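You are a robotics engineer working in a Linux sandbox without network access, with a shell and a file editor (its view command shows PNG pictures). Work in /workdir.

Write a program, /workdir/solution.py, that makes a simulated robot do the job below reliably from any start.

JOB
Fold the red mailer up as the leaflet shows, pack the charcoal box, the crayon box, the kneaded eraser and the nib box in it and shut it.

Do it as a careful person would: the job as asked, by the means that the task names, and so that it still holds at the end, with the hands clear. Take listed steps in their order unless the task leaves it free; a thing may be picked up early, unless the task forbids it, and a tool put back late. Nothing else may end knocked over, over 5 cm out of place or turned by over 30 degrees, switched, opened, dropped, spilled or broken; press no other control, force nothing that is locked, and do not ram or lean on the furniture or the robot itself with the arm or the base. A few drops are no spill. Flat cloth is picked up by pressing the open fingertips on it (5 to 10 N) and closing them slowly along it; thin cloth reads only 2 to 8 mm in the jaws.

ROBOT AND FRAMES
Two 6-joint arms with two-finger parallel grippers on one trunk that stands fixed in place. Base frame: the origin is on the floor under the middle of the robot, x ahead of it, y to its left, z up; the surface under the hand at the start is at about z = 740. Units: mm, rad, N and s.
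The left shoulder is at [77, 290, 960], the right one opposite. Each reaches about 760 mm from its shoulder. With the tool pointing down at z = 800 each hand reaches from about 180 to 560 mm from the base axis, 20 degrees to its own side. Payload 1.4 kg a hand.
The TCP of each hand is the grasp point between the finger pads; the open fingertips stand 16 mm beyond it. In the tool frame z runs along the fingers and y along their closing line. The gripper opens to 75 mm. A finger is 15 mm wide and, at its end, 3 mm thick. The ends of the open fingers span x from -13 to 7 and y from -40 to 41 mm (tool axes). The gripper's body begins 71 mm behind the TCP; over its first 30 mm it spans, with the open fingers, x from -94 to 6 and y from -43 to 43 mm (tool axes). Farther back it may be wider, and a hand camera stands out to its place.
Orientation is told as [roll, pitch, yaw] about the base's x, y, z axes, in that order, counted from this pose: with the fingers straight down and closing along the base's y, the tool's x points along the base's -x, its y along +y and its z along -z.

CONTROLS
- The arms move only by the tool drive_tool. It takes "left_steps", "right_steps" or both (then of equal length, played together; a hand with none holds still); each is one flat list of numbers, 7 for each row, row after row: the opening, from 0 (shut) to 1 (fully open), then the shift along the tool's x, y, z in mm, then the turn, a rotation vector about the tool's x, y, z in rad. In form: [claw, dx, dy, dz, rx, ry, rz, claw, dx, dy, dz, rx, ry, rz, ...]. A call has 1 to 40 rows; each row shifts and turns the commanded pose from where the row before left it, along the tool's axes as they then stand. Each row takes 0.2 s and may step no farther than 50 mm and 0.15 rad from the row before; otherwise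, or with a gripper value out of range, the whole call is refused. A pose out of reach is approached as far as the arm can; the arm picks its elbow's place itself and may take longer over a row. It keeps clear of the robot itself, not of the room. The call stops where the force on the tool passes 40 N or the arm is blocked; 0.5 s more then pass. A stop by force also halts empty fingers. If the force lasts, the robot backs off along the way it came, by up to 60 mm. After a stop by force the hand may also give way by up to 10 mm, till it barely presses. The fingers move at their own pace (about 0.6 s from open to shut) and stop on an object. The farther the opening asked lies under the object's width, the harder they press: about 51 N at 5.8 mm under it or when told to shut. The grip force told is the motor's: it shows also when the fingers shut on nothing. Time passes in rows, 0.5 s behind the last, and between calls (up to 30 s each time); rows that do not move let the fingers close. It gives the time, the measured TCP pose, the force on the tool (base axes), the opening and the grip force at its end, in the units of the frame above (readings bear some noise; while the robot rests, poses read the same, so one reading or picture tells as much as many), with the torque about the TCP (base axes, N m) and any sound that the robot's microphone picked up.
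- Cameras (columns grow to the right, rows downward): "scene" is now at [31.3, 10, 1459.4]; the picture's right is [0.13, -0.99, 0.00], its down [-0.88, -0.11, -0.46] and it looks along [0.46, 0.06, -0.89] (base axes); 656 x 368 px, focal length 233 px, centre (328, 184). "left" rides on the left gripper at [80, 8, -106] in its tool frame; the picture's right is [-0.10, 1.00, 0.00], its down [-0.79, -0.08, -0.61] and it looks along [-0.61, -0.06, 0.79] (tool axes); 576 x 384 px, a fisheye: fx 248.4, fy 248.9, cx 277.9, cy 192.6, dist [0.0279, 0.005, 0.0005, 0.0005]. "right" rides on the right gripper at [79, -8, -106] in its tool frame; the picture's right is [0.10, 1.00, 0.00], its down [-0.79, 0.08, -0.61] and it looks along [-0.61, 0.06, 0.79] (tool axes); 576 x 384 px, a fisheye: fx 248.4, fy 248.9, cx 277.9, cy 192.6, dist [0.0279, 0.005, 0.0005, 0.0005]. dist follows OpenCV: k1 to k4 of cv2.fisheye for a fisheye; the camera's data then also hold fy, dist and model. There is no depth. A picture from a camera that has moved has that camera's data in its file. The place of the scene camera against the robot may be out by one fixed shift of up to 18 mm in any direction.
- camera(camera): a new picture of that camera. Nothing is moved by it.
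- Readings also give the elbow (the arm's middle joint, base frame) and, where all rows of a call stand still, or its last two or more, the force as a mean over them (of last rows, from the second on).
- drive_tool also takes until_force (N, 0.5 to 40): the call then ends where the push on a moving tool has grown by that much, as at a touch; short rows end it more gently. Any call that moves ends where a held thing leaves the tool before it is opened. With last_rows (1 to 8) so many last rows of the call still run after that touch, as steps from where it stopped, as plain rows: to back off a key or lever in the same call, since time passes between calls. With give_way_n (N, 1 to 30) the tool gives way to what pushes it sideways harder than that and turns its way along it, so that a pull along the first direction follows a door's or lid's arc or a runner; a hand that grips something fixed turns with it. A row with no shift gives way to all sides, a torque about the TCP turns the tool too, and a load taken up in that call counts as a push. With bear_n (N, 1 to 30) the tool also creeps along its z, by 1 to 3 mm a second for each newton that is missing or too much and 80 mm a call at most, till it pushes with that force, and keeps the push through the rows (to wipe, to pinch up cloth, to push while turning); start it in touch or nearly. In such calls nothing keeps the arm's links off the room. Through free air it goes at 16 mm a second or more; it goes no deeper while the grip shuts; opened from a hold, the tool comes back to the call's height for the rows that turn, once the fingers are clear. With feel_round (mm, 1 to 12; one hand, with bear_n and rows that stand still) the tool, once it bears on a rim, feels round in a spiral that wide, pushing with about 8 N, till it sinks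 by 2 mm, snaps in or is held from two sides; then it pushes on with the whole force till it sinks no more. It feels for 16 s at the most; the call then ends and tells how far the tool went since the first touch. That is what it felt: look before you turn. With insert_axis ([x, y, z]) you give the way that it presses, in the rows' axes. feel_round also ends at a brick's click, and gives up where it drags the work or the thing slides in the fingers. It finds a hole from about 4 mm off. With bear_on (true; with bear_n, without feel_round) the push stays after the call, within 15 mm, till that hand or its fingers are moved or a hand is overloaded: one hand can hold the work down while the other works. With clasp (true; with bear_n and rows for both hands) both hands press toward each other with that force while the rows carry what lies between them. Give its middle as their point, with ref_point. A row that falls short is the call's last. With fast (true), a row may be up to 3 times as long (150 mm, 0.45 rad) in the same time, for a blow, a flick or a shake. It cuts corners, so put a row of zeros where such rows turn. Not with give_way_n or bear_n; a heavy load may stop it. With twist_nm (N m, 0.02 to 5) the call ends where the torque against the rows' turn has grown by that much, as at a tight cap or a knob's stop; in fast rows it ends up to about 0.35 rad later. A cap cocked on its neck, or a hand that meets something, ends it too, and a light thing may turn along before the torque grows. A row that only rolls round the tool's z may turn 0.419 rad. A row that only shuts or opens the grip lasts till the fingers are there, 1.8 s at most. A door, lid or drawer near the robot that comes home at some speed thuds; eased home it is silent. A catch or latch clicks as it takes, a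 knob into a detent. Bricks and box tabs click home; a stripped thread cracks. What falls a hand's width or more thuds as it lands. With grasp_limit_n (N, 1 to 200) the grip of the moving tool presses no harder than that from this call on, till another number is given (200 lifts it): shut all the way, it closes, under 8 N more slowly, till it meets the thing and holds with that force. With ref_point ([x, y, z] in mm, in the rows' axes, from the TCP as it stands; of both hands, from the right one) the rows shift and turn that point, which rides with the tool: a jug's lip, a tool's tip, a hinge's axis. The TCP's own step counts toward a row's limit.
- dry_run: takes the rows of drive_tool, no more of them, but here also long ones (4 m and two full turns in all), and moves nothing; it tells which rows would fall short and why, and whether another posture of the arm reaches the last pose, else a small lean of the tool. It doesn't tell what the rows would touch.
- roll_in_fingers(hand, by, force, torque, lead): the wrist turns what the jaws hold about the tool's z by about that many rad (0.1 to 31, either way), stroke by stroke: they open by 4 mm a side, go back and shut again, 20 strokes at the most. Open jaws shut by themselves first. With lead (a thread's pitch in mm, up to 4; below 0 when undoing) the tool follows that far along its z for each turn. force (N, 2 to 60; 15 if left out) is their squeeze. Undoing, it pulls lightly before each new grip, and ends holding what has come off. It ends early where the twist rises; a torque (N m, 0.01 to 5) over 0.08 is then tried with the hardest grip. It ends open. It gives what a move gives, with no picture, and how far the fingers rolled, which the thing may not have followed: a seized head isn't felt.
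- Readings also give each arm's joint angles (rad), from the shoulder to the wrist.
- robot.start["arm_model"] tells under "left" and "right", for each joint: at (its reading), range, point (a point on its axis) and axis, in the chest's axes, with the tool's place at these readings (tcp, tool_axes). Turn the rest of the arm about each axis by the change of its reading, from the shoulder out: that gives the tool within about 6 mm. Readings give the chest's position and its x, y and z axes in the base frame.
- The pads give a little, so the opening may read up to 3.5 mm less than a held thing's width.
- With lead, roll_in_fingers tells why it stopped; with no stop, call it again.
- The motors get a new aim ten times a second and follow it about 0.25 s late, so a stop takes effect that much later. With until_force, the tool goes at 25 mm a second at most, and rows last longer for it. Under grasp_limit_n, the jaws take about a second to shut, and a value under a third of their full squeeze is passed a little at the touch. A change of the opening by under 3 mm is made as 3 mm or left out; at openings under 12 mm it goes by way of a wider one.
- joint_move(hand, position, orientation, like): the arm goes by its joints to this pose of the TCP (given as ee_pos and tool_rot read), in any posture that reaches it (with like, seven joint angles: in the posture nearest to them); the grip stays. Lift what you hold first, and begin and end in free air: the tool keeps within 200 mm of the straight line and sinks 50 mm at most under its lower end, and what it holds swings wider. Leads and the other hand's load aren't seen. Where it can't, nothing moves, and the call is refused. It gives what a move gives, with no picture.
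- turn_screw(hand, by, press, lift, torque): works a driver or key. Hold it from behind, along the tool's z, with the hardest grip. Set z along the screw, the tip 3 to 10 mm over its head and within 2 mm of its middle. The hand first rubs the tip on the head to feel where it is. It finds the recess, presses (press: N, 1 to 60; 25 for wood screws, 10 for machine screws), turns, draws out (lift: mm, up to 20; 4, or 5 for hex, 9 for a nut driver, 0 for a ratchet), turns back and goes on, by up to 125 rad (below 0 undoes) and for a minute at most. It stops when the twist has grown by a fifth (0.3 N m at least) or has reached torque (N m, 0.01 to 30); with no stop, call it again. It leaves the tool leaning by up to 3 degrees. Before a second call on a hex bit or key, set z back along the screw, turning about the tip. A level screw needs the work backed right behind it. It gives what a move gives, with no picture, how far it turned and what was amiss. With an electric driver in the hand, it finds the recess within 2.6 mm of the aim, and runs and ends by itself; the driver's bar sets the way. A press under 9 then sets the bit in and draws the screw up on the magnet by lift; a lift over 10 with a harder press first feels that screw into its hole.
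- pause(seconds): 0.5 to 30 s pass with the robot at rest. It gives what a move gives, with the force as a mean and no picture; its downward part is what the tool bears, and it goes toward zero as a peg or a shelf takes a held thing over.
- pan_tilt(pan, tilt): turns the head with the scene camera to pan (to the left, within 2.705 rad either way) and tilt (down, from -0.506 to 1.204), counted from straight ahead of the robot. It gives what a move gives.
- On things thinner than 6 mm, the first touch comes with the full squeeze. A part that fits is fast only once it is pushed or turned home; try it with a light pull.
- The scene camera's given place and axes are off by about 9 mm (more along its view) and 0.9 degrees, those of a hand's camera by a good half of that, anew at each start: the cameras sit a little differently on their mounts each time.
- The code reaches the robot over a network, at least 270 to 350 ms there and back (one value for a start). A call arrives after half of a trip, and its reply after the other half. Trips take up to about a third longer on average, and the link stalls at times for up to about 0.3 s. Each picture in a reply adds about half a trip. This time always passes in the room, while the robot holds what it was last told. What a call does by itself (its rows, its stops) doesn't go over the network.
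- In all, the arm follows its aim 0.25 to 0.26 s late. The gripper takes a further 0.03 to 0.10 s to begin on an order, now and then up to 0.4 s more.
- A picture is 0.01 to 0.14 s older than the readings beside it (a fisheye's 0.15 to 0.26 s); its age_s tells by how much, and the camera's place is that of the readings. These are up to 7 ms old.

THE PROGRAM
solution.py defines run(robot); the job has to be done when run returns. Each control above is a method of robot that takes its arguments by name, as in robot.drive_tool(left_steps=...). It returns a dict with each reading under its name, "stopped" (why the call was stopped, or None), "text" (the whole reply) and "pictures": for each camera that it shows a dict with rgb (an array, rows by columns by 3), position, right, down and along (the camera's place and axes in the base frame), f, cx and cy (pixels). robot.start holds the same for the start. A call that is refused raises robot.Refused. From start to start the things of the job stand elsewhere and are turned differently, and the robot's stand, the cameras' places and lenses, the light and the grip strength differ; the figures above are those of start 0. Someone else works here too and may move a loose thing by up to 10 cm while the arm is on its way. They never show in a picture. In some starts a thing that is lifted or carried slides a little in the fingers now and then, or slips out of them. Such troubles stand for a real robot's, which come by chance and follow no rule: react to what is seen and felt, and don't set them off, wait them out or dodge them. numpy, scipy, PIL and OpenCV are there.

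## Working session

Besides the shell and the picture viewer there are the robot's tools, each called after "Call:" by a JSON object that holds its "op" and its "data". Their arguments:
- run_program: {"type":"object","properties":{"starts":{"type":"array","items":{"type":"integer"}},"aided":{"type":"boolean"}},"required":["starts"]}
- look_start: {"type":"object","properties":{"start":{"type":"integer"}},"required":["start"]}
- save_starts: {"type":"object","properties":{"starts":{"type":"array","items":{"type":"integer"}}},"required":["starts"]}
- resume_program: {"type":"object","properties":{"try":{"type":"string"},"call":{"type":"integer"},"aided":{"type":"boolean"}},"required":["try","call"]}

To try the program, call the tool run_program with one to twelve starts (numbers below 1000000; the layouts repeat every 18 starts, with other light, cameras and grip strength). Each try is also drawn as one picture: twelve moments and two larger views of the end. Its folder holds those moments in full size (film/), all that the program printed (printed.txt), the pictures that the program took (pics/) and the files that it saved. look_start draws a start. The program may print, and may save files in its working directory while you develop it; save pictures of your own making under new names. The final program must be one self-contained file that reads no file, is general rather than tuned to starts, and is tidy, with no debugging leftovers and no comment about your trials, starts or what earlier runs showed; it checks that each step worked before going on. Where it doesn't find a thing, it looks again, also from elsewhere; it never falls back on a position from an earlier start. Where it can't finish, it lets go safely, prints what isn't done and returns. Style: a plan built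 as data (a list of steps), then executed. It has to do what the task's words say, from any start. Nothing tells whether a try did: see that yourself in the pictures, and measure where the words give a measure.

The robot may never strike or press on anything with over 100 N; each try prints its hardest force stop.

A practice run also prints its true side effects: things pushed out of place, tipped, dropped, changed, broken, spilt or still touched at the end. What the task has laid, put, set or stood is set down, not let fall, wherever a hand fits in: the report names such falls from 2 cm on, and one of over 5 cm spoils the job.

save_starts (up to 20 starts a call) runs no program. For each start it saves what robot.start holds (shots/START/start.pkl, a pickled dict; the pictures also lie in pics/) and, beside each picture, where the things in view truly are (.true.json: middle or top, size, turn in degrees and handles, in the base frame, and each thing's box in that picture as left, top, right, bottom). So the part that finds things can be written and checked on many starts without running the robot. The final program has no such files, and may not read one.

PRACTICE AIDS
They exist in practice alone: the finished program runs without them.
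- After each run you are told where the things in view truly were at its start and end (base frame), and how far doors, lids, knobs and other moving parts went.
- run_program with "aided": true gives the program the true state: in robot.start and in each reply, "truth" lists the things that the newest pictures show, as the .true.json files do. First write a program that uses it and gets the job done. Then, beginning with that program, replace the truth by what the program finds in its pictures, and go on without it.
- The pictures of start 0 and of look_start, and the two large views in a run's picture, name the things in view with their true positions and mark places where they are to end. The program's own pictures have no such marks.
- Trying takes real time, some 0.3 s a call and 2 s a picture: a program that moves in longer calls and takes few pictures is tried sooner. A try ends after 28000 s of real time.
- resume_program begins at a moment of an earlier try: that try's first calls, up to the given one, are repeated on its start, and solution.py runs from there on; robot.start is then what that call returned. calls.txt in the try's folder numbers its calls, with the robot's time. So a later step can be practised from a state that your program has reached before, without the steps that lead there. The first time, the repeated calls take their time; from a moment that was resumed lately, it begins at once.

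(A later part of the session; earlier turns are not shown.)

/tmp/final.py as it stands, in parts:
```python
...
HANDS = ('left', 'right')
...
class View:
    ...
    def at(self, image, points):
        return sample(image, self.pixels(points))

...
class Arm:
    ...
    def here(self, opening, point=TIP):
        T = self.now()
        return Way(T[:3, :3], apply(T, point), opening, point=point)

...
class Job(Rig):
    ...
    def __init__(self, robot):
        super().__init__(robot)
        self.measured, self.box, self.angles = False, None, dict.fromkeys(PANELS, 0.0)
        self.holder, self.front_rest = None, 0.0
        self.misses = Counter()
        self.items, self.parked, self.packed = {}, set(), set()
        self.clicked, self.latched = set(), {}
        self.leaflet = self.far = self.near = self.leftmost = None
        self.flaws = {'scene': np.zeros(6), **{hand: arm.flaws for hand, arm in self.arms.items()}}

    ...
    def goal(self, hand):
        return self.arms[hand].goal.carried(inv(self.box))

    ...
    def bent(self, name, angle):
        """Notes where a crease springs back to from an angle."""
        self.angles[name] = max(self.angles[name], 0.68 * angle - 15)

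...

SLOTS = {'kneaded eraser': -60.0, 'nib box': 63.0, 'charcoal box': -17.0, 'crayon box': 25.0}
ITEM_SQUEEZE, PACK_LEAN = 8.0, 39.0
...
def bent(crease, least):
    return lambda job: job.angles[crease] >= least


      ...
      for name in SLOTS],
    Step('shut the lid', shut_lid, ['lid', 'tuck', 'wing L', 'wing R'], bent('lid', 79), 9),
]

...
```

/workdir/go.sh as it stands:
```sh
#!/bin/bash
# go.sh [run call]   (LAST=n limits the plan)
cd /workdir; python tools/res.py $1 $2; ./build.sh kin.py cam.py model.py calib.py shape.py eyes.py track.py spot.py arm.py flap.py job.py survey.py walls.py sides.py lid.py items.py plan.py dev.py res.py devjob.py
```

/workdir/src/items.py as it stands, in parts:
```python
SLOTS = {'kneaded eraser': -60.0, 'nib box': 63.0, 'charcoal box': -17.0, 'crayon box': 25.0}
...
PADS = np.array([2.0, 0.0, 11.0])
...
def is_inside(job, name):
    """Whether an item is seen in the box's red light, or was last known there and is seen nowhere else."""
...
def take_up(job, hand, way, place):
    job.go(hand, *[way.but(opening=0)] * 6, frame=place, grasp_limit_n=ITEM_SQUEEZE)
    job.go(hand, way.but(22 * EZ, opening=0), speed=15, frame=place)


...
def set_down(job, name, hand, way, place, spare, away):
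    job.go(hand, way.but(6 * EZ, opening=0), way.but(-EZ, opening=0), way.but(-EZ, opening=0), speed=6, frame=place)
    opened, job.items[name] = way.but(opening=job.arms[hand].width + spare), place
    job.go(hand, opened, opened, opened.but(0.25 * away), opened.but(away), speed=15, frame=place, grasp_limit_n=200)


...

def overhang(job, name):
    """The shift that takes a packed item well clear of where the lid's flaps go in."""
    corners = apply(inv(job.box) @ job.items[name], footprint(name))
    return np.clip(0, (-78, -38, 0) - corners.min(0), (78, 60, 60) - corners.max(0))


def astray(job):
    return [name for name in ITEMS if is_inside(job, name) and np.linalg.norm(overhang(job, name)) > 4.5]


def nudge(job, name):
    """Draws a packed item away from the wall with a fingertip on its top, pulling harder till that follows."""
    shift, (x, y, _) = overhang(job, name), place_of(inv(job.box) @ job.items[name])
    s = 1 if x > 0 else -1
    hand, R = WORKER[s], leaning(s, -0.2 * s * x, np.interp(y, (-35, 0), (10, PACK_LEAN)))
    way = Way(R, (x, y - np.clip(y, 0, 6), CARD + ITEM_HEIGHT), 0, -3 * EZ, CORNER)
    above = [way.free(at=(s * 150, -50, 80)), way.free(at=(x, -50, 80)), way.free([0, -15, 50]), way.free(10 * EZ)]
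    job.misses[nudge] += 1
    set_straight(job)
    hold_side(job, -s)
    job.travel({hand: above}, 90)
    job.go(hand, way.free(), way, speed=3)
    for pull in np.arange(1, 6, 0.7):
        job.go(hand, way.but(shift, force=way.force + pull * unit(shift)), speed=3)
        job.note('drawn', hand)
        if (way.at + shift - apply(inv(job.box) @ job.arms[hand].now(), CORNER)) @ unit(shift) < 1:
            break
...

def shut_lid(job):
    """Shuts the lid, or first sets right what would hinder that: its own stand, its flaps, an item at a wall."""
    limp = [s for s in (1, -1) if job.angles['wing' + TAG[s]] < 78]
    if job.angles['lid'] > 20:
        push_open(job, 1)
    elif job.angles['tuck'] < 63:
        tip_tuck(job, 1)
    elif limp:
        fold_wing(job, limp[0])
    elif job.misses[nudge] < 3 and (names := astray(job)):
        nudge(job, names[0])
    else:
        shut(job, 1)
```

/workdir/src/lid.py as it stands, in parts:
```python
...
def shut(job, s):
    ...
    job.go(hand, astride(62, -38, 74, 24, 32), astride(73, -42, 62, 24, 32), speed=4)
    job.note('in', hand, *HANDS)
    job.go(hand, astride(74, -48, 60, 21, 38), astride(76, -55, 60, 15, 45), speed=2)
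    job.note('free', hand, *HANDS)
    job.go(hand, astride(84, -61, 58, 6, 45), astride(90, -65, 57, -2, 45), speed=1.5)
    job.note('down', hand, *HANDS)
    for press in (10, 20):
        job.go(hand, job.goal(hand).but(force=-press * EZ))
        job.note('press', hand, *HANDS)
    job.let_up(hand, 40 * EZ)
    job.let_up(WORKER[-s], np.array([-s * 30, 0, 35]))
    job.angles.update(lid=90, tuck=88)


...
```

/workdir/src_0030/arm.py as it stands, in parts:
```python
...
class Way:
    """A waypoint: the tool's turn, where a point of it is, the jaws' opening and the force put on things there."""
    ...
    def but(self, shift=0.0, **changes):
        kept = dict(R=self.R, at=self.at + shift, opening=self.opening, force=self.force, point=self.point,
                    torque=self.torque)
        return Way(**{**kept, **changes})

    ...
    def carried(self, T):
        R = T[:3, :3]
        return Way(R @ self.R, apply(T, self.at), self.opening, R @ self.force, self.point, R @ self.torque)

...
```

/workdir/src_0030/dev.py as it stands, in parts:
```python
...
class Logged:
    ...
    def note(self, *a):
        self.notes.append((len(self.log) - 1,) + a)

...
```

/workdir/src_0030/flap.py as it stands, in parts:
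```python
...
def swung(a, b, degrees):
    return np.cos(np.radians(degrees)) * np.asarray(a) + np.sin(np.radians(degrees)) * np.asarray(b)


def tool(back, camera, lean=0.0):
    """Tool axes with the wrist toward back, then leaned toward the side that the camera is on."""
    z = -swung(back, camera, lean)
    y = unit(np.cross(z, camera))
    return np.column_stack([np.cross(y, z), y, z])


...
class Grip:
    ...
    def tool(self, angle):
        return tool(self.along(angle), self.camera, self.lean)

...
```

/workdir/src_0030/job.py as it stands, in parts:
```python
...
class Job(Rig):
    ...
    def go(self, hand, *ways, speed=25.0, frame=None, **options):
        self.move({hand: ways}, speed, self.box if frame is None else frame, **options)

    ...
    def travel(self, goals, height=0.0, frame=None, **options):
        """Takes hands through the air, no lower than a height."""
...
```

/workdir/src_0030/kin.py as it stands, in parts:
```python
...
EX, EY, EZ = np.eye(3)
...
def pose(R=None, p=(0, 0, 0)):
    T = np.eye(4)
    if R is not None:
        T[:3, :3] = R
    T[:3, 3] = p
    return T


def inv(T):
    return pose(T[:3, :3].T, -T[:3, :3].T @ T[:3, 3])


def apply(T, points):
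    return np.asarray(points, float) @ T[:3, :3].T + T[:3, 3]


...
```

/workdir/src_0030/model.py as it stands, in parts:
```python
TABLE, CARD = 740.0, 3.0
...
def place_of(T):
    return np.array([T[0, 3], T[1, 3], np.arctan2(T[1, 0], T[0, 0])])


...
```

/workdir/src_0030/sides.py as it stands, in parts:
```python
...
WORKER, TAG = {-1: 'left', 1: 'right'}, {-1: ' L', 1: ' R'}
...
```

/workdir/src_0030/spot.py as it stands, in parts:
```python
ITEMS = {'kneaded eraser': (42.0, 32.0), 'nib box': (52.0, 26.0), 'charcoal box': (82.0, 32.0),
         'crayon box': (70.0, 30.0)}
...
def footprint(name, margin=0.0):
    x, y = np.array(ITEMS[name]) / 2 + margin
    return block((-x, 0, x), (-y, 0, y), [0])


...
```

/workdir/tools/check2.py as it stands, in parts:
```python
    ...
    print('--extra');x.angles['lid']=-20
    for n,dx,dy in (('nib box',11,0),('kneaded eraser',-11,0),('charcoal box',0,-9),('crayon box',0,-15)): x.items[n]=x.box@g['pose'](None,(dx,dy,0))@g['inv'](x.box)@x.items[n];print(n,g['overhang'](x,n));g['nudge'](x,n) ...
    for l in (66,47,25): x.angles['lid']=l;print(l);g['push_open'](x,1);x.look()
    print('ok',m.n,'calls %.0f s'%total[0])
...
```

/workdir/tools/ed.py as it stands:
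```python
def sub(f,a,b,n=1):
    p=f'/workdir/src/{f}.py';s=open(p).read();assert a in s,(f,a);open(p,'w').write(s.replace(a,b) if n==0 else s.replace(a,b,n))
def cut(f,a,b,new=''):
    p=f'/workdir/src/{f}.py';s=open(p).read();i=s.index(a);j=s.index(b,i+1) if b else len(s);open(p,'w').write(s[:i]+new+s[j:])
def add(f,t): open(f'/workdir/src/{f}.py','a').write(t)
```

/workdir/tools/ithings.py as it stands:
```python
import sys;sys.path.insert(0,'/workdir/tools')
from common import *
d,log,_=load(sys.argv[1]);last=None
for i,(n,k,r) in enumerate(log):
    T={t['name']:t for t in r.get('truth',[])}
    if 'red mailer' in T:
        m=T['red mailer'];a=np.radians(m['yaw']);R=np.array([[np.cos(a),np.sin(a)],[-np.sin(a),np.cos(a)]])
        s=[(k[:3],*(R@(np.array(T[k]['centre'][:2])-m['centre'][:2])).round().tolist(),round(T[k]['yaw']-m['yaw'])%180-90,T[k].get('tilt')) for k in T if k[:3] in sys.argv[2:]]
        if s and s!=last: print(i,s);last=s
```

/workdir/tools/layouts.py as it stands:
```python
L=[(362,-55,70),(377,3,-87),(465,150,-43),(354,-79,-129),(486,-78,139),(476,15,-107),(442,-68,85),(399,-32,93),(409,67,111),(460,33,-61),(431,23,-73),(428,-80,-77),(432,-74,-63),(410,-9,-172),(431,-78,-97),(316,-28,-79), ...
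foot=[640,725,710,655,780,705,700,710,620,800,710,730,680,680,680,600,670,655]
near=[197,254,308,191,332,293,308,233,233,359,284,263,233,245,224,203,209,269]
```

```bash
cd /workdir; python - <<'E'
import sys;sys.path.insert(0,'tools')
from ed import *
cut('items','def overhang','def shut_lid','''def overhang(job, name):
    """How far a packed item reaches toward a side wall, beyond where the lid's wing passes it with room to spare."""
    return np.abs(apply(inv(job.box) @ job.items[name], footprint(name))[:, 0]).max() - 79


def astray(job):
    return [name for name, x in SLOTS.items() if abs(x) > 40 and is_inside(job, name) and overhang(job, name) > 4]


def set_farther_in(job, name):
    """Takes an item that lies at a side wall by its two ends and sets it down clear of that."""
    place, (x, y, _) = job.items[name], place_of(inv(job.box) @ job.items[name])
    s = 1 if x > 0 else -1
    hand, shift = WORKER[s], -s * overhang(job, name) * job.box[:3, 0]
    way = Way(tool(swung(EZ, -EY, 10), s * EX), (x - 2 * s, y, CARD + 10.5), ITEMS[name][0] + 12, point=PADS)
    above = [way.but(at=(s * 160, -25, 85)), way.but(at=(s * 62, -25, 85)), way.but([-3 * s, -7, 30])]
    held = way.carried(inv(place) @ job.box)
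    job.misses[set_farther_in] += 1
    job.travel({hand: above}, 80)
    job.go(hand, way, way, speed=8)
    take_up(job, hand, held, place)
    set_down(job, name, hand, held, pose(None, shift) @ place, 8, 25 * EZ)
    job.go(hand, *above[1::-1])


''')
sub('items',"""    elif job.misses[nudge] < 3 and (names := astray(job)):
        nudge(job, names[0])""","""    elif job.misses[set_farther_in] < 3 and (names := astray(job)):
        set_farther_in(job, names[0])""")
E
./go.sh; sed -i "s/,('charcoal box',0,-9),('crayon box',0,-15)//; s/g\['nudge'\]/g['set_farther_in']/; s/(66,47,25)/()/" tools/check2.py; python tools/check2.py 6 | sed -n '/--extra/,$p'
```

```text
--extra
nib box 7.589403791871533
231 LID right row 22/23 7 f-4 wing R ['set_farther_in', 'travel']
232 card right row 3/5 0 f+3 front ['set_farther_in', 'go']
232 LID right row 3/5 3 m5 tuck ['set_farther_in', 'go']
233 LID right row 0/9 3 m5 tuck ['set_farther_in', 'take_up']
234 LID right row 0/2 7 body wing R ['set_farther_in', 'take_up']
235 LID right row 5/6 2 m5 tuck ['set_farther_in', 'set_down']
236 LID right row 0/5 3 m5 tuck ['set_farther_in', 'set_down']
kneaded eraser 7.541407597632471
239 LID left row 22/23 10 f+4 wing L ['set_farther_in', 'travel']
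240 card left row 3/5 5 f-3 front ['set_farther_in', 'go']
240 LID left row 3/5 2 m5 tuck ['set_farther_in', 'go']
241 LID left row 0/8 2 m5 tuck ['set_farther_in', 'take_up']
242 LID left row 0/2 10 body wing L ['set_farther_in', 'take_up']
243 LID left row 5/6 1 m5 tuck ['set_farther_in', 'set_down']
244 LID left row 0/5 2 m5 tuck ['set_farther_in', 'set_down']
ok 246 calls 818 s
```

```bash
cd /workdir; python - <<'E'
import sys;sys.path.insert(0,'tools')
from ed import *
sub('items',"""    way = Way(tool(swung(EZ, -EY, 10), s * EX), (x - 2 * s, y, CARD + 10.5), ITEMS[name][0] + 12, point=PADS)
    above = [way.but(at=(s * 160, -25, 85)), way.but(at=(s * 62, -25, 85)), way.but([-3 * s, -7, 30])]
""","""    R = tool(swung(EZ, -EY, np.clip(y + 2, 6, 12)), s * EX)
    way = Way(R, (x - 2 * s, y, CARD + 10.5), ITEMS[name][0] + 12, point=PADS)
    above = [way.but(at=(s * 160, -30, 80)), way.but(at=(s * 62, -30, 80)), way.but([-4 * s, -6, 50])]
""")
sub('items',"job.go(hand, *above[1::-1])","job.go(hand, *above[::-1])")
E
./go.sh; python tools/check2.py 6 | sed -n '/--extra/,$p'; ./go.sh 99/42 396
```

```text
--extra
nib box 7.589403791871533
231 LID right row 21/22 8 f-3 wing R ['set_farther_in', 'travel']
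232 card right row 6/8 5 f+3 front ['set_farther_in', 'go']
232 LID right row 6/8 0 m5 tuck ['set_farther_in', 'go']
233 LID right row 0/9 0 m5 tuck ['set_farther_in', 'take_up']
234 LID right row 0/2 7 body wing R ['set_farther_in', 'take_up']
235 LID right row 5/6 0 m5 tuck ['set_farther_in', 'set_down']
236 LID right row 0/5 0 m5 tuck ['set_farther_in', 'set_down']
237 LID right row 3/9 12 f-4 wing R ['set_farther_in', 'go']
kneaded eraser 7.541407597632471
239 LID left row 21/22 11 f+3 wing L ['set_farther_in', 'travel']
240 card left row 6/8 9 f-3 front ['set_farther_in', 'go']
240 LID left row 6/8 0 m5 tuck ['set_farther_in', 'go']
241 LID left row 0/8 0 m5 tuck ['set_farther_in', 'take_up']
242 LID left row 0/2 8 m5 tuck ['set_farther_in', 'take_up']
243 LID left row 5/6 0 m5 tuck ['set_farther_in', 'set_down']
244 LID left row 0/5 0 m5 tuck ['set_farther_in', 'set_down']
ok 246 calls 820 s
```

Call:
{"op": "resume_program", "data": {"try": "099_start42", "call": 396, "aided": true}}

```text
start 42: the program ran to its end; ended at 1163 s after 51 calls; force stops 0; side effects: none; picture: runs/103_start42/film.png
truly, at the start (base frame, mm): red mailer middle [442.0, -68.0, 741.0], turned 85.0 degrees; charcoal box middle [572.0, 246.0, 748.0], turned -21.0 degrees; red mailer inside top [438.0, -68.0, 743.0], turned 85.0 degrees; crayon box middle [498.0, -438.0, 748.0], turned 165.0 degrees; kneaded eraser middle [582.0, 108.0, 748.0], turned 13.0 degrees; nib box middle [353.0, -383.0, 748.0], turned 92.0 degrees; red mailer left back ear middle [355.0, -178.0, 741.0], turned to 0.0 degrees (shut 90.0, open 0.0); red mailer left lid wing middle [278.0, -159.0, 741.0], turned to 0.0 degrees (shut 90.0, open 0.0); red mailer left wall top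 middle [428.0, -222.0, 741.0], turned to -0.0 degrees (shut 90.0, open 0.0); red mailer left inner wall middle [425.0, -251.0, 741.0], turned to 0.0 degrees (shut 90.0, open 0.0); red mailer left outer wall middle [430.0, -193.0, 741.0], turned to -0.0 degrees (shut 90.0, open 0.0); red mailer back wall middle [364.0, -61.0, 741.0], turned to -0.0 degrees (shut 90.0, open 0.0); red mailer lid middle [288.0, -54.0, 741.0], turned to -0.0 degrees (shut 90.0, open 0.0); red mailer left front ear middle [507.0, -192.0, 741.0], turned to -0.0 degrees (shut 90.0, open 0.0); red mailer tuck flap middle [216.0, -47.0, 741.0], turned to -0.0 degrees (shut 90.0, open 0.0); red mailer front wall middle [519.0, -75.0, 741.0], turned to 0.0 degrees (shut 90.0, open 0.0)
truly, at the end (base frame, mm): red mailer right wall top middle [398.0, -110.0, 794.0], turned to 93.7 degrees (shut 90.0, open 0.0); red mailer right outer wall middle [398.0, -113.0, 768.0], turned to 89.5 degrees (shut 90.0, open 0.0); red mailer left wall top middle [407.0, 81.0, 794.0], turned to 94.8 degrees (shut 90.0, open 0.0); red mailer right inner wall middle [398.0, -106.0, 768.0], turned to 85.5 degrees (shut 90.0, open 0.0); red mailer right lid wing middle [399.0, -102.0, 773.0], turned to 88.8 degrees (shut 90.0, open 0.0); red mailer left outer wall middle [407.0, 84.0, 768.0], turned to 89.5 degrees (shut 90.0, open 0.0); red mailer left inner wall middle [406.0, 77.0, 768.0], turned to 84.4 degrees (shut 90.0, open 0.0); red mailer left lid wing middle [407.0, 71.0, 773.0], turned to 94.1 degrees (shut 90.0, open 0.0); red mailer lid middle [403.0, -14.0, 792.0], turned to 91.4 degrees (shut 90.0, open 0.0); red mailer front wall middle [350.0, -12.0, 768.0], turned to 89.3 degrees (shut 90.0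, open 0.0); red mailer back wall middle [453.0, -17.0, 768.0], turned to 91.2 degrees (shut 90.0, open 0.0)
truly, parts that move: red mailer left back ear turns from 90 (shut) to 0 (open) degrees: 0 at the start, 0 to 0 on the way, 0 at the end; red mailer left lid wing turns from 90 (shut) to 0 (open) degrees: 0 at the start, 0 to 94.1 on the way, 94.1 at the end; red mailer left wall top turns from 90 (shut) to 0 (open) degrees: -0 at the start, -0 to 95 on the way, 94.8 at the end; red mailer left inner wall turns from 90 (shut) to 0 (open) degrees: 0 at the start, 0 to 85.6 on the way, 84.4 at the end; red mailer left outer wall turns from 90 (shut) to 0 (open) degrees: -0 at the start, -0 to 89.5 on the way, 89.5 at the end; red mailer back wall turns from 90 (shut) to 0 (open) degrees: -0 at the start, -0 to 91.3 on the way, 91.2 at the end; red mailer lid turns from 90 (shut) to 0 (open) degrees: -0 at the start, -33.7 to 91.5 on the way, 91.4 at the end; red mailer left front ear turns from 90 (shut) to 0 (open) degrees: -0 at the start, -0 to 89.4 on the way, 89.4 at the end
```

```bash
cd /workdir; cat runs/103_start42/out.txt; python tools/ithings.py 103/42 nib cra; for d in runs/099_*; do echo $d; grep -E "^[a-z].*: " $d/out.txt | sort | uniq -c; grep TEXT $d/out.txt | head -3;  grep '^==' $d/out.txt | sed 's/== [0-9]* //; s/ t=.*//' | uniq -c | awk '$1>1' | grep -v "make room\|slide the" | tr -s ' ' | tr '\n' ';'; echo; done
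```

```text
 399 look q 0.83 moved [0 0 0]  | true [0 0 0]  {'top R': 94, 'top L': 94, 'outer R': 90, 'outer L': 90, 'wing R': 88, 'inner R': 85, 'wing L': 94, 'inner L': 86, 'front': 90, 'tuck': 80}
== 399 shut the lid t=1067
 411 look q 0.83 moved [1 0 0] {'lid': -34, 'tuck': 79, 'wing L': 92, 'wing R': 89} | true [0 0 0]  
== 411 shut the lid t=1095
 413 hold l off [-2  2 -1] F [  0   0 -17] w 13.1 | true [1 1 0]  {'front ear L': 89, 'back': 89, 'lid': -34}
 416 touch r off [ 3 -2  0] F [0 0 0] w 74.1 | true [1 1 0]  
 419 lid51 r off [ 1 -1 -1] F [ 0 -2 -2] w 74.3 | true [1 1 0]  {'lid': 48}
 422 squeezed r off [  2 -11  -7] F [ 0  1 -2] w 31.5 | true [ 3 -6 -4]  {'tuck': 125, 'lid': 58}
 425 in r off [ 1 -9  1] F [ 0  2 -6] w 31.7 | true [ 3 -6 -4]  {'tuck': 121, 'lid': 70}
 428 free r off [ 0 -3  2] F [ 0  1 -4] w 45.2 | true [ 3 -6 -4]  {'tuck': 103}
 431 down r off [-1  4  2] F [ 0 -1 -3] w 45.0 | true [ 3 -6 -4]  {'tuck': 94, 'lid': 85}
 434 press r off [ 0  4 -3] F [ 0  0 -9] w 45.0 | true [ 3 -6 -4]  {'tuck': 88, 'lid': 91}
 437 press r off [ 0  4 -2] F [  0   0 -19] w 45.0 | true [ 3 -6 -4]  
 447 look q 0.88 moved [ 5 -7 -4] {'back': 92, 'lid': 90, 'tuck': 83, 'wing L': 62, 'wing R': 72} ERR tuck -4 ERR wing L -32 ERR wing R -16 | true [ 0  1 -1]  
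DONE
cpu 17
0 [('cra', 28.0, 3.0, 0, 0), ('nib', 75.0, 11.0, 3, 0)]
6 [('cra', 28.0, 2.0, 0, 0), ('nib', 75.0, 11.0, 2, 0)]
7 [('cra', 28.0, 3.0, 0, 0), ('nib', 74.0, 12.0, 2, 0)]
8 [('cra', 28.0, 3.0, 0, 0), ('nib', 64.0, 10.0, 2, 0)]
9 [('cra', 28.0, 3.0, 0, 0), ('nib', 64.0, 11.0, 2, 0)]
17 [('cra', 28.0, 3.0, 0, 0), ('nib', 64.0, 10.0, 2, 0)]
23 [('cra', 28.0, 2.0, 0, 0), ('nib', 64.0, 10.0, 2, 0)]
26 [('cra', 28.0, 3.0, 1, 0), ('nib', 63.0, 12.0, 2, 0)]
45 [('cra', 28.0, 3.0, 1, 0), ('nib', 63.0, 12.0, 3, 0)]
runs/099_start38
      1 make room: the nib box is not seen where it was
 273 TEXT ['stopped in row 3 (left hand): the held thing left the tool; the commanded p']
 274 TEXT ['heard: click']
 308 TEXT ['stopped in row 4 (right hand): the held thing left the tool; the commanded ']

runs/099_start40
      1 make room: the nib box is not seen where it was
 270 TEXT ['stopped in row 4 (left hand): the held thing left the tool; the commanded p']
 271 TEXT ['heard: click']
 305 TEXT ['stopped in row 4 (right hand): the held thing left the tool; the commanded ']

runs/099_start42
      7 shut the lid: a move was cut short: out of reach
 228 TEXT ['stopped in row 2 (left hand): the held thing left the tool; the commanded p']
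 229 TEXT ['stopped in row 11 (left hand): the held thing left the tool; the commanded ', 'stopped in row 2 (left hand): the held thing left the tool; the commanded p']
 236 TEXT ['stopped in row 3 (right hand): the force on the tool passed its limit at 40', 'stopped in row 5 (right hand): the force on the tool passed its limit at 40', 'stopped in row 5 (left hand): the held thing left the tool; the commanded p', 'heard: click']
 9 shut the lid;
runs/099_start44
 249 TEXT ['heard: click']
 282 TEXT ['heard: click']

runs/099_start46
      1 raise the back wall: a move was cut short: stopped in row 11 (right hand): the force on the tool passed its limit at 40 N (the readings are from after the stop); the commanded pose is now the measured one
 137 TEXT ['stopped in row 11 (right hand): the force on the tool passed its limit at 4']
 261 TEXT ['stopped in row 4 (left hand): the held thing left the tool; the commanded p']
 263 TEXT ['heard: click']
 2 raise the back wall;
runs/099_start48
 286 TEXT ['stopped in row 3 (left hand): the held thing left the tool; the commanded p']
 287 TEXT ['heard: click']
 321 TEXT ['stopped in row 4 (right hand): the held thing left the tool; the commanded ']

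runs/099_start49
 272 TEXT ['heard: click']
 307 TEXT ['stopped in row 16 (right hand): the held thing left the tool; the commanded', 'heard: click']

runs/099_start50
 276 TEXT ['stopped in row 3 (left hand): the held thing left the tool; the commanded p']
 277 TEXT ['heard: click']
 311 TEXT ['stopped in row 3 (right hand): the held thing left the tool; the commanded ']

runs/099_start53
      1 pack the charcoal box: the charcoal box is not seen where it was
 251 TEXT ['stopped in row 14 (left hand): the held thing left the tool; the commanded ']
 252 TEXT ['heard: click']
 287 TEXT ['stopped in row 14 (right hand): the held thing left the tool; the commanded']
 2 pack the charcoal box;
runs/099_start54
 265 TEXT ['heard: click']
 298 TEXT ['heard: click']

runs/099_start55
 272 TEXT ['heard: click']
 305 TEXT ['heard: click']

runs/099_start56
      1 pack the crayon box: the crayon box is not seen where it was
 250 TEXT ['stopped in row 3 (left hand): the held thing left the tool; the commanded p']
 252 TEXT ['heard: click']
 286 TEXT ['stopped in row 4 (right hand): the held thing left the tool; the commanded ']
 2 pack the crayon box;
```

```bash
cd /workdir; for d in runs/094_* runs/098_* runs/099_*; do grep -B1 DONE $d/out.txt | grep look | sed "s/.*look q \([0-9.]*\).*'lid': \([-0-9]*\).*/\2/"; done | sort -n | tr '\n' ' '; echo; grep -l "force on the tool" runs/09[489]_*/out.txt; for d in runs/09[489]_*; do grep -B3 -A3 "force on the tool" $d/out.txt | cut -c1-190; done | head -90; sed -n 110,200p src/walls.py
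```

```text
83 83 84 84 84 84 86 87 88 90 90 90 91 91 91 91 91 91 91 91 92 92 92 92 92 92 92 92 92 92 
runs/094_start21/out.txt
runs/094_start22/out.txt
runs/094_start28/out.txt
runs/094_start31/out.txt
runs/098_start50/out.txt
runs/098_start51/out.txt
runs/099_start42/out.txt
runs/099_start46/out.txt
runs/099_start50/out.txt
 260 look q 0.89 moved [0 0 0] {'front': 91, 'back': 89}
 266 up l off [  3 -10  -7] F [-1  0 -3] w 49.9
 267 168 l off [ 6 -8 -3] F [-3  2 -5] w 26.4
 269 TEXT ['stopped in row 3 (right hand): the force on the tool passed its limit at 40']
roll the first side wall in: a move was cut short: stopped in row 3 (right hand): the force on the tool passed its limit at 40 N (the readings are from after the stop); the commanded pose is
    ['fold_side:1574', 'roll_in:1525', 'go:996', 'move:2067']
 278 look q 0.89 moved [-1 17  4] {'back': 84, 'outer L': 50, 'top L': 57, 'inner L': 57, 'wing L': 1, 'outer R': 1, 'top R': -9, 'inner R': -9, 'wing R': 0}
== 278 roll the first side wall in t=846
== 147 raise the back wall t=431
 151 taken l off [ 8 -1  5] F [-1 -1 -2] w 2.2
 152 drawn l off [5 9 1] F [-1 -3  5] w 2.5
 156 TEXT ['stopped in row 1 (right hand): the force on the tool passed its limit at 40']
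raise the back wall: a move was cut short: stopped in row 1 (right hand): the force on the tool passed its limit at 40 N (the readings are from after the stop); the commanded pose is now the
    ['<lambda>:1927', 'raise_back:1351', 'draw_back_up:1334', 'go:996']
 165 look q 0.89 moved [-2 -7  0] {'back': 40, 'lid': 1, 'tuck': 4, 'back ear L': -1, 'back ear R': -1}
== 165 raise the back wall t=481
 149 pry l off [-2  8 -3] F [ -1  -7 -20] w 43.7
 155 look q 0.94 moved [0 2 0] {'tuck': 17}
== 155 raise the back wall t=462
 159 TEXT ['stopped in row 21 (right hand): the force on the tool passed its limit at 4']
raise the back wall: a move was cut short: stopped in row 21 (right hand): the force on the tool passed its limit at 40 N (the readings are from after the stop); the commanded pose is now th
    ['<lambda>:1927', 'raise_back:1351', 'draw_back_up:1327', 'take:1216']
 168 look q 0.93 moved [-10 -21   1] {'back': 0, 'lid': 1, 'tuck': 18, 'back ear L': -1, 'back ear R': -1}
== 168 raise the back wall t=497
 331 look q 0.94 moved [ 0 -2  0] {'front': 90}
 338 up r off [-7 -6 -3] F [ 1  0 -3] w 49.8
 339 168 r off [-8 -5  1] F [ 3  1 -5] w 26.3
 341 TEXT ['stopped in row 6 (left hand): the force on the tool passed its limit at 40 ']
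roll the second side wall in: a move was cut short: stopped in row 6 (left hand): the force on the tool passed its limit at 40 N (the readings are from after the stop); the commanded pose is
    ['fold_side:1574', 'roll_in:1525', 'go:996', 'move:2067']
 350 look q 0.89 moved [-2  2  1] {'outer L': 90, 'top L': 90, 'wing L': 1, 'outer R': 49, 'top R': 57, 'inner R': 57, 'wing R': 1}
== 350 roll the second side wall in t=998
 155 pry r off [-3  1 -1] F [  0   6 -21] w 47.4
 161 look q 0.93 moved [1 8 0] {'front': 17}
== 161 raise the back wall t=507
 165 TEXT ['stopped in row 21 (right hand): the force on the tool passed its limit at 4']
raise the back wall: a move was cut short: stopped in row 21 (right hand): the force on the tool passed its limit at 40 N (the readings are from after the stop); the commanded pose is now th
    ['<lambda>:1980', 'raise_back:1360', 'draw_back_up:1335', 'take:1218']
 174 look q 0.92 moved [-11 -28   1] {'back': 0, 'lid': 1, 'tuck': 32, 'back ear L': 0, 'back ear R': -1}
== 174 raise the back wall t=542
 178 TEXT ['stopped in row 21 (right hand): the force on the tool passed its limit at 4']
raise the back wall: a move was cut short: stopped in row 21 (right hand): the force on the tool passed its limit at 40 N (the readings are from after the stop); the commanded pose is now th
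    ['<lambda>:1980', 'raise_back:1360', 'draw_back_up:1335', 'take:1218']
 187 look q 0.91 moved [ -8 -28   1] {'back': 1, 'lid': 0, 'tuck': 33, 'back ear L': 0, 'back ear R': 0}
== 187 raise the back wall t=596
 294 look q 0.92 moved [0 0 0] {'back': 90}
 300 up r off [-6 -8 -6] F [ 1  0 -3] w 49.9
 301 168 r off [-8 -6 -3] F [ 3  2 -4] w 26.1
 303 TEXT ['stopped in row 9 (left hand): the force on the tool passed its limit at 40 ']
roll the first side wall in: a move was cut short: stopped in row 9 (left hand): the force on the tool passed its limit at 40 N (the readings are from after the stop); the commanded pose is 
    ['fold_side:1589', 'roll_in:1539', 'go:998', 'move:2135']
 312 look q 0.87 moved [ 1 18 -4] {'outer L': 0, 'top L': -6, 'inner L': -6, 'wing L': 11, 'outer R': 49, 'top R': 54, 'inner R': 54, 'wing R': 1}
== 312 roll the first side wall in t=922
 228 TEXT ['stopped in row 2 (left hand): the held thing left the tool; the commanded p']
 229 TEXT ['stopped in row 11 (left hand): the held thing left the tool; the commanded ', 'stopped in row 2 (left hand): the held thing left the tool; the commanded p']
 229 stroke l off [ 0 -1  8] F [ 1  4 -8] w 8.6
 236 TEXT ['stopped in row 3 (right hand): the force on the tool passed its limit at 40', 'stopped in row 5 (right hand): the force on the tool passed its limit at 40', 'stopped in row 5 (le
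 236 stroke l off [-1 -3 -4] F [-1 -1  3] w 9.5
 237 off l off [-1  0  1] F [ 0  1 -2] w 32.5
 239 pressed l off [-1  1  3] F [  0   0 -24] w 0.0
 129 pry l off [-2  7 -3] F [  0  -7 -21] w 43.2
 135 look q 0.93 moved [ 1 -2  0] {'tuck': 15}
== 135 raise the back wall t=400
 137 TEXT ['stopped in row 11 (right hand): the force on the tool passed its limit at 4']
raise the back wall: a move was cut short: stopped in row 11 (right hand): the force on the tool passed its limit at 40 N (the readings are from after the stop); the commanded pose is now th
    ['<lambda>:1991', 'raise_back:1372', 'draw_back_up:1346', 'hold_floor:1332']
 146 look q 0.91 moved [-15 -37   1] {'back': 1, 'lid': 0, 'tuck': 15, 'back ear L': -1, 'back ear R': 0}
== 146 raise the back wall t=422
 307 up r off [-6 -4 -3] F [ 1  0 -3] w 49.9
 308 168 r off [-7 -4 -1] F [ 3  1 -4] w 26.6
 311 TEXT ['stopped in row 3 (right hand): the held thing left the tool; the commanded ']
 314 TEXT ['stopped in row 7 (left hand): the force on the tool passed its limit at 40 ', 'heard: click']
 314 stroke r off [-1 -1  3] F [-1  3 -6] w 9.0
 315 off r off [ 0  0 -2] F [ 0  1 -1] w 32.0
 317 pressed r off [-4 -2  0] F [  0   0 -22] w 0.0

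def lift_edge(job, name):
    pry(job, cheapest([best_grip(job, name, pry)]))


def press_flat(job, name):
    """Presses a bent flap down again, with one fingertip on each side of its crease."""
    ways = [(g, Way(g.tool(90), g.hinge + 3 * g.out + EZ, 56, -18 * EZ, CORNER)) for g in grips(name)]
    hand, way = cheapest((cost(job, g, job.room(g.hand, [way, way.free(60 * EZ)]), press_flat), (g.hand, way))
                         for g, way in ways)
    job.travel({hand: [way.free(60 * EZ), way.free(28 * EZ)]}, 60)
    job.go(hand, way.free(-3 * EZ), *[way] * 15, speed=4)
    job.note('flat', hand, hand, 'scene')
    job.angles[name] = 15
    job.let_up(hand)


def hold_floor(job, y):
    """Presses the floor down with the right hand, which hops there if it is pressing elsewhere."""
    R = tool(swung(-EY, EZ, 43), -EX, 15)
    way, last = Way(R, (0, y, CARD), 14, -20 * EZ, fingertip(R, -EZ, 14, 2.5)), job.goal('right')
    if last.force.any():
        job.go('right', last.free(), last.free(8 * EZ), way.free(8 * EZ), speed=8)
    else:
        job.travel({'right': [way.free(70 * EZ), way.free(10 * EZ)]}, 90 + job.angles['floor'])
    job.go('right', way.free(-3 * EZ), way, speed=4)


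def draw_back_up(job):
    """Draws the lid up by its flap, taut, so that it is the back wall's crease that gives."""
    def way(grip, angle, depth, share=0.0, opening=0.0):
        T = frames({'back': angle, 'lid': 5 * share})['lid'] @ pose(None, -CARD / 2 * EZ)
        tuck = np.interp(angle, (0, 20, 50, 100), (PINCH_ANGLE, 26, 16, -28)) - 5 * share
        return grip.way(tuck, depth, opening).carried(T).but(force=5 * share * swung(EY, EZ, angle + 22))

    def room(grip):
        raised = [ease('left', job.box @ way(grip, angle, 15).pose) for angle in (50, 96)]
        return min(0.4, job.room('left', grip.ways_to_take()), *raised)
    grip = cheapest((cost(job, g, room(g), take) + abs(g.hinge[0]) / 200, g) for g in grips('tuck') if g.hand == 'left')
    hold_floor(job, 0)
    depth = take(job, grip)
    job.go('left', *[way(grip, angle, depth, min(1, angle / 20)) for angle in range(12, 97, 12)], speed=12)
    job.note('drawn', 'left', 'scene')
    if not pinched(job, 'left'):
        raise Trouble('the lid slipped out of the fingers')
    job.go('left', way(grip, 85, depth, 0.7), way(grip, 70, depth, 0.4), way(grip, 52, depth), speed=14)
    hold_floor(job, -33)
    job.go('left', *[way(grip, 52, depth, opening=40)] * 2, way(grip, 52, -30, opening=40),
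           way(grip, 25, -40, opening=40), speed=14)
    job.angles.update(back=52, tuck=3)
    job.look('back', 'tuck')


def lid_point(angle, radius, x=0.0):
    """A point on the outer face of the back wall and lid while they stand in one plane."""
    return np.array([x, 51.6, CARD / 2]) + radius * swung(EY, EZ, angle) - CARD / 2 * swung(EY, EZ, angle + 90)


def raise_back(job):
    """Pushes the back wall far over from behind, low down, so that it springs back to upright."""
    def way(angle, radius, slope, share=1.0):
        R = tool(swung(EY, EZ, slope), -EX, 15)
        return Way(R, lid_point(angle, radius), 0, share * 210 / radius * swung(EY, EZ, angle + 90),
                   fingertip(R, -EY, 0, 2.5))
    if job.angles['back'] < 25:
        draw_back_up(job)
    else:
        hold_floor(job, -33)
    job.travel({'left': [way(8, 170, 42, 0)]}, 50)
    job.go('left', way(13, 80, 42, 0), way(20, 46, 42, 0), way(35, 41, 42, 0), speed=14)
    job.note('under', 'left', 'scene')
    job.go('left', way(55, 42, 42, 0), way(72, 44, 42, 0.3), way(90, 45, 46, 0.8), way(110, 47, 52, 1.2), speed=6)
    job.note('110', 'left', 'scene')
    job.go('left', way(126, 48, 56, 1.6), way(142, 48, 60, 2.2), way(160, 47, 64, 3.2), speed=6)
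    job.robot.pause(seconds=12)
    job.note('164', 'left')
    job.bent('back', 146)
    job.go('left', way(145, 47, 60, 0.7), way(125, 47, 54, 0.3), way(100, 46, 50, 0), way(70, 45, 45, 0),
           way(35, 90, 45, 0), speed=10)
    job.let_up('right', 80 * swung(-EY, EZ, 50))


def raise_front(job):
    grip = cheapest([best_grip(job, 'front', take, ['right'])])
    depth = take(job, grip)
    job.go(grip.hand, *[grip.way(angle, depth, press=2, torque=200) for angle in (60, 80, 97)], speed=6)
    job.robot.pause(seconds=4)
    job.note('97', grip.hand, grip.hand, 'scene')
    job.go(grip.hand, grip.way(76, depth), speed=6)
    job.bent('front', 100)
    let_go(job, grip, 52, depth)
```

```bash
cd /workdir; python - <<'E'
import sys;sys.path.insert(0,'tools')
from ed import *
sub('lid',"""        job.note('press', hand, *HANDS)
""","""        job.note('press', hand, *HANDS)
    arm = job.arms[hand]
    job.lid_home = arm.here(0, arm.goal.point).at[2] < arm.goal.at[2] + 3
""")
sub('job',"self.clicked, self.latched = set(), {}","self.clicked, self.latched, self.lid_home = set(), {}, False")
sub('plan',"""['lid', 'tuck', 'wing L', 'wing R'], bent('lid', 79), 9),""","""['lid', 'tuck', 'wing L', 'wing R'],
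         lambda job: job.lid_home and job.angles['lid'] > 76, 10),""")
sub('items',"'crayon box': 25.0}","'crayon box': 24.0}")
E
python tools/final.py /tmp/final.py; wc /tmp/final.py; ./go.sh; python tools/check.py 3 | tail -3
```

```text
unused set()
undefined set()
twice set()
2134 lines; over 120: 0 over 132: []
no doc []
  2133  13426 101200 /tmp/final.py
246 LID right row 3/4 0 body tuck ['shut_lid', 'shut']
247 LID right row 6/24 0 f-2 tuck ['shut_lid', 'shut']
ok 256 calls 855 s
```

```bash
cd /workdir; V=1 python tools/check.py 3 | grep '^>' | tail -3
```

```text
> pack the charcoal box 1s [('char', 334, 308, 419, 17)] 
> pack the crayon box 1s [('cray', 371, -380, 419, -24)] 
> shut the lid 2s [] 
```

Call:
{"op": "run_program", "data": {"starts": [57,58,59,61,63,65,66,68,69,70,71,72]}}

```text
start 57: the program ran to its end; ended at 1356 s after 463 calls; force stops 0; side effects: none; picture: runs/104_start57/film.png
truly, at the start (base frame, mm): red mailer middle [354.0, -79.0, 741.0], turned -129.0 degrees; charcoal box middle [334.0, 308.0, 748.0], turned 150.0 degrees; red mailer inside top [358.0, -82.0, 743.0], turned -129.0 degrees; crayon box middle [348.0, -361.0, 748.0], turned 146.0 degrees; kneaded eraser middle [543.0, 112.0, 748.0], turned -139.0 degrees; nib box middle [482.0, -359.0, 748.0], turned 24.0 degrees; red mailer right back ear middle [341.0, -219.0, 741.0], turned to 0.0 degrees (shut 90.0, open 0.0); red mailer right outer wall middle [277.0, -177.0, 741.0], turned to -0.0 degrees (shut 90.0, open 0.0); red mailer right wall top middle [258.0, -200.0, 741.0], turned to -0.0 degrees (shut 90.0, open 0.0); red mailer right inner wall middle [240.0, -223.0, 741.0], turned to -0.0 degrees (shut 90.0, open 0.0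); red mailer right lid wing middle [410.0, -259.0, 741.0], turned to 0.0 degrees (shut 90.0, open 0.0); red mailer back wall middle [416.0, -128.0, 741.0], turned to -0.0 degrees (shut 90.0, open 0.0); red mailer right front ear middle [221.0, -123.0, 741.0], turned to -0.0 degrees (shut 90.0, open 0.0); red mailer front wall middle [294.0, -31.0, 741.0], turned to 0.0 degrees (shut 90.0, open 0.0); red mailer lid middle [475.0, -175.0, 741.0], turned to -0.0 degrees (shut 90.0, open 0.0); red mailer left front ear middle [368.0, 60.0, 741.0], turned to -0.0 degrees (shut 90.0, open 0.0)
truly, at the end (base frame, mm): red mailer right wall top middle [408.0, -102.0, 794.0], turned to 94.7 degrees (shut 90.0, open 0.0); red mailer right outer wall middle [408.0, -106.0, 768.0], turned to 89.5 degrees (shut 90.0, open 0.0); red mailer left wall top middle [414.0, 88.0, 794.0], turned to 94.3 degrees (shut 90.0, open 0.0); red mailer right inner wall middle [408.0, -98.0, 768.0], turned to 84.5 degrees (shut 90.0, open 0.0); red mailer right lid wing middle [409.0, -94.0, 773.0], turned to 90.2 degrees (shut 90.0, open 0.0); red mailer left outer wall middle [415.0, 91.0, 768.0], turned to 89.5 degrees (shut 90.0, open 0.0); red mailer left inner wall middle [414.0, 84.0, 768.0], turned to 84.9 degrees (shut 90.0, open 0.0); red mailer left lid wing middle [415.0, 79.0, 773.0], turned to 93.3 degrees (shut 90.0, open 0.0); red mailer lid middle [412.0, -7.0, 792.0], turned to 91.3 degrees (shut 90.0, open 0.0); red mailer front wall middle [359.0, -5.0, 768.0], turned to 89.2 degrees (shut 90.0, open 0.0); red mailer tuck flap middle [362.0, -5.0, 767.0], turned to 88.2 degrees (shut 90.0, open 0.0); red mailer back wall middle [462.0, -9.0, 768.0], turned to 91.3 degrees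 (shut 90.0, open 0.0); straight arm middle [439.0, -671.0, 747.0], turned -84.0 degrees
truly, parts that move: red mailer right back ear turns from 90 (shut) to 0 (open) degrees: 0 at the start, -29.9 to 142.4 on the way, 89.4 at the end; red mailer right outer wall turns from 90 (shut) to 0 (open) degrees: -0 at the start, -0 to 90.5 on the way, 89.5 at the end; red mailer right wall top turns from 90 (shut) to 0 (open) degrees: -0 at the start, -0 to 94.9 on the way, 94.7 at the end; red mailer right inner wall turns from 90 (shut) to 0 (open) degrees: -0 at the start, -0 to 111 on the way, 84.5 at the end; red mailer right lid wing turns from 90 (shut) to 0 (open) degrees: 0 at the start, 0 to 156.2 on the way, 90.2 at the end; red mailer back wall turns from 90 (shut) to 0 (open) degrees: -0 at the start, -0 to 147.2 on the way, 91.3 at the end; red mailer right front ear turns from 90 (shut) to 0 (open) degrees: -0 at the start, -0 to 144.5 on the way, 89.4 at the end; red mailer front wall turns from 90 (shut) to 0 (open) degrees: 0 at the start, -1 to 94.5 on the way, 89.2 at the end

start 58: the program ran to its end; ended at 525 s after 226 calls; force stops 0; side effects: none; picture: runs/104_start58/film.png
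truly, at the start (base frame, mm): red mailer middle [486.0, -78.0, 741.0], turned 139.0 degrees; charcoal box middle [588.0, 147.0, 748.0], turned -32.0 degrees; red mailer inside top [484.0, -81.0, 743.0], turned 139.0 degrees; crayon box middle [408.0, -434.0, 748.0], turned -154.0 degrees; kneaded eraser middle [657.0, 52.0, 748.0], turned -87.0 degrees; nib box middle [548.0, -340.0, 748.0], turned 42.0 degrees; red mailer tuck flap middle [339.0, -250.0, 741.0], turned to -0.0 degrees (shut 90.0, open 0.0); red mailer left lid wing middle [466.0, -265.0, 741.0], turned to 0.0 degrees (shut 90.0, open 0.0); red mailer lid middle [386.0, -195.0, 741.0], turned to -0.0 degrees (shut 90.0, open 0.0); bent leg middle [459.0, -783.0, 751.0], turned -95.0 degrees
truly, at the end (base frame, mm): red mailer middle [486.0, -78.0, 741.0], turned 139.0 degrees; charcoal box middle [607.0, 224.0, 748.0], turned 1.0 degrees; red mailer inside top [484.0, -81.0, 743.0], turned 139.0 degrees; crayon box middle [408.0, -434.0, 748.0], turned -154.0 degrees; kneaded eraser middle [657.0, 52.0, 748.0], turned -87.0 degrees; nib box middle [544.0, -359.0, 748.0], turned 30.0 degrees; red mailer tuck flap middle [339.0, -250.0, 741.0], turned to -0.0 degrees (shut 90.0, open 0.0); red mailer lid middle [386.0, -195.0, 741.0], turned to -0.0 degrees (shut 90.0, open 0.0); red mailer left lid wing middle [466.0, -265.0, 741.0], turned to 0.0 degrees (shut 90.0, open 0.0); red mailer right lid wing middle [305.0, -127.0, 741.0], turned to 0.0 degrees (shut 90.0, open 0.0); red mailer back wall middle [436.0, -137.0, 741.0], turned to -0.0 degrees (shut 90.0, open 0.0); red mailer left back ear middle [526.0, -212.0, 741.0], turned to 0.0 degrees (shut 90.0, open 0.0); red mailer right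 back ear middle [347.0, -60.0, 741.0], turned to 0.0 degrees (shut 90.0, open 0.0); red mailer right inner wall middle [347.0, 42.0, 741.0], turned to -0.0 degrees (shut 90.0, open 0.0); red mailer right front ear middle [447.0, 57.0, 741.0], turned to -0.0 degrees (shut 90.0, open 0.0); red mailer left outer wall middle [581.0, -159.0, 741.0], turned to -0.0 degrees (shut 90.0, open 0.0)
truly, parts that move: red mailer tuck flap turns from 90 (shut) to 0 (open) degrees: -0 at the start, -0 to -0 on the way, -0 at the end; red mailer left lid wing turns from 90 (shut) to 0 (open) degrees: 0 at the start, 0 to 0 on the way, 0 at the end; red mailer lid turns from 90 (shut) to 0 (open) degrees: -0 at the start, -0 to -0 on the way, -0 at the end; red mailer right lid wing turns from 90 (shut) to 0 (open) degrees: 0 at the start, 0 to 0 on the way, 0 at the end; red mailer left back ear turns from 90 (shut) to 0 (open) degrees: 0 at the start, 0 to 0 on the way, 0 at the end; red mailer back wall turns from 90 (shut) to 0 (open) degrees: -0 at the start, -0 to -0 on the way, -0 at the end; red mailer right back ear turns from 90 (shut) to 0 (open) degrees: 0 at the start, 0 to 0 on the way, 0 at the end; red mailer right inner wall turns from 90 (shut) to 0 (open) degrees: -0 at the start, -0 to -0 on the way, -0 at the end

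start 59: the program ran to its end; ended at 1502 s after 504 calls; force stops 0; side effects: none; picture: runs/104_start59/film.png
truly, at the start (base frame, mm): red mailer middle [476.0, 15.0, 741.0], turned -107.0 degrees; charcoal box middle [467.0, 413.0, 748.0], turned -40.0 degrees; red mailer inside top [480.0, 13.0, 743.0], turned -107.0 degrees; crayon box middle [429.0, -323.0, 748.0], turned 6.0 degrees; kneaded eraser middle [482.0, 292.0, 748.0], turned -120.0 degrees; nib box middle [541.0, -182.0, 748.0], turned -127.0 degrees; red mailer right inner wall middle [422.0, -161.0, 741.0], turned to -0.0 degrees (shut 90.0, open 0.0); red mailer right wall top middle [431.0, -134.0, 741.0], turned to -0.0 degrees (shut 90.0, open 0.0); red mailer right front ear middle [369.0, -75.0, 741.0], turned to -0.0 degrees (shut 90.0, open 0.0); red mailer right outer wall middle [440.0, -105.0, 741.0], turned to -0.0 degrees (shut 90.0, open 0.0); red mailer right back ear middle [515.0, -120.0, 741.0], turned to 0.0 degrees (shut 90.0, open 0.0); red mailer left front ear middle [437.0, 149.0, 742.0], turned to -0.0 degrees (shut 90.0, open 0.0); red mailer front wall middle [402.0, 37.0, 741.0], turned to 0.0 degrees (shut 90.0, open 0.0); red mailer right lid wing middle [594.0, -132.0, 741.0], turned to 0.0 degrees (shut 90.0, open 0.0); red mailer back wall middle [551.0, -8.0, 741.0], turned to 0.0 degrees (shut 90.0, open 0.0); red mailer left outer wall middle [513.0, 134.0, 741.0], turned to -0.0 degrees (shut 90.0, open 0.0)
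truly, at the end (base frame, mm): red mailer right wall top middle [412.0, -99.0, 794.0], turned to 94.7 degrees (shut 90.0, open 0.0); red mailer right outer wall middle [412.0, -103.0, 768.0], turned to 89.5 degrees (shut 90.0, open 0.0); red mailer left wall top middle [421.0, 91.0, 794.0], turned to 94.7 degrees (shut 90.0, open 0.0); red mailer right inner wall middle [412.0, -95.0, 768.0], turned to 84.5 degrees (shut 90.0, open 0.0); red mailer right lid wing middle [413.0, -91.0, 773.0], turned to 89.4 degrees (shut 90.0, open 0.0); red mailer left outer wall middle [421.0, 94.0, 768.0], turned to 89.5 degrees (shut 90.0, open 0.0); red mailer left inner wall middle [420.0, 87.0, 768.0], turned to 84.5 degrees (shut 90.0, open 0.0); red mailer left lid wing middle [421.0, 81.0, 773.0], turned to 94.5 degrees (shut 90.0, open 0.0); red mailer lid middle [417.0, -4.0, 792.0], turned to 91.3 degrees (shut 90.0, open 0.0); red mailer front wall middle [365.0, -2.0, 768.0], turned to 89.2 degrees (shut 90.0, open 0.0); red mailer back wall middle [467.0, -6.0, 768.0], turned to 91.3 degrees (shut 90.0, open 0.0); straight arm middle [539.0, -621.0, 747.0], turned -84.0 degrees; bent leg middle [409.0, -683.0, 751.0], turned -95.0 degrees
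truly, parts that move: red mailer right inner wall turns from 90 (shut) to 0 (open) degrees: -0 at the start, -0 to 110.7 on the way, 84.5 at the end; red mailer right wall top turns from 90 (shut) to 0 (open) degrees: -0 at the start, -0 to 94.9 on the way, 94.7 at the end; red mailer right front ear turns from 90 (shut) to 0 (open) degrees: -0 at the start, -0 to 144.8 on the way, 89.4 at the end; red mailer right outer wall turns from 90 (shut) to 0 (open) degrees: -0 at the start, -0 to 90.5 on the way, 89.5 at the end; red mailer right back ear turns from 90 (shut) to 0 (open) degrees: 0 at the start, -49.5 to 136.9 on the way, 89.4 at the end; red mailer left front ear turns from 90 (shut) to 0 (open) degrees: -0 at the start, -0 to 144 on the way, 89.4 at the end; red mailer front wall turns from 90 (shut) to 0 (open) degrees: 0 at the start, -0.9 to 95.2 on the way, 89.2 at the end; red mailer right lid wing turns from 90 (shut) to 0 (open) degrees: 0 at the start, 0 to 155.1 on the way, 89.4 at the end

start 61: the program ran to its end; ended at 1253 s after 450 calls; force stops 0; side effects: none; picture: runs/104_start61/film.png
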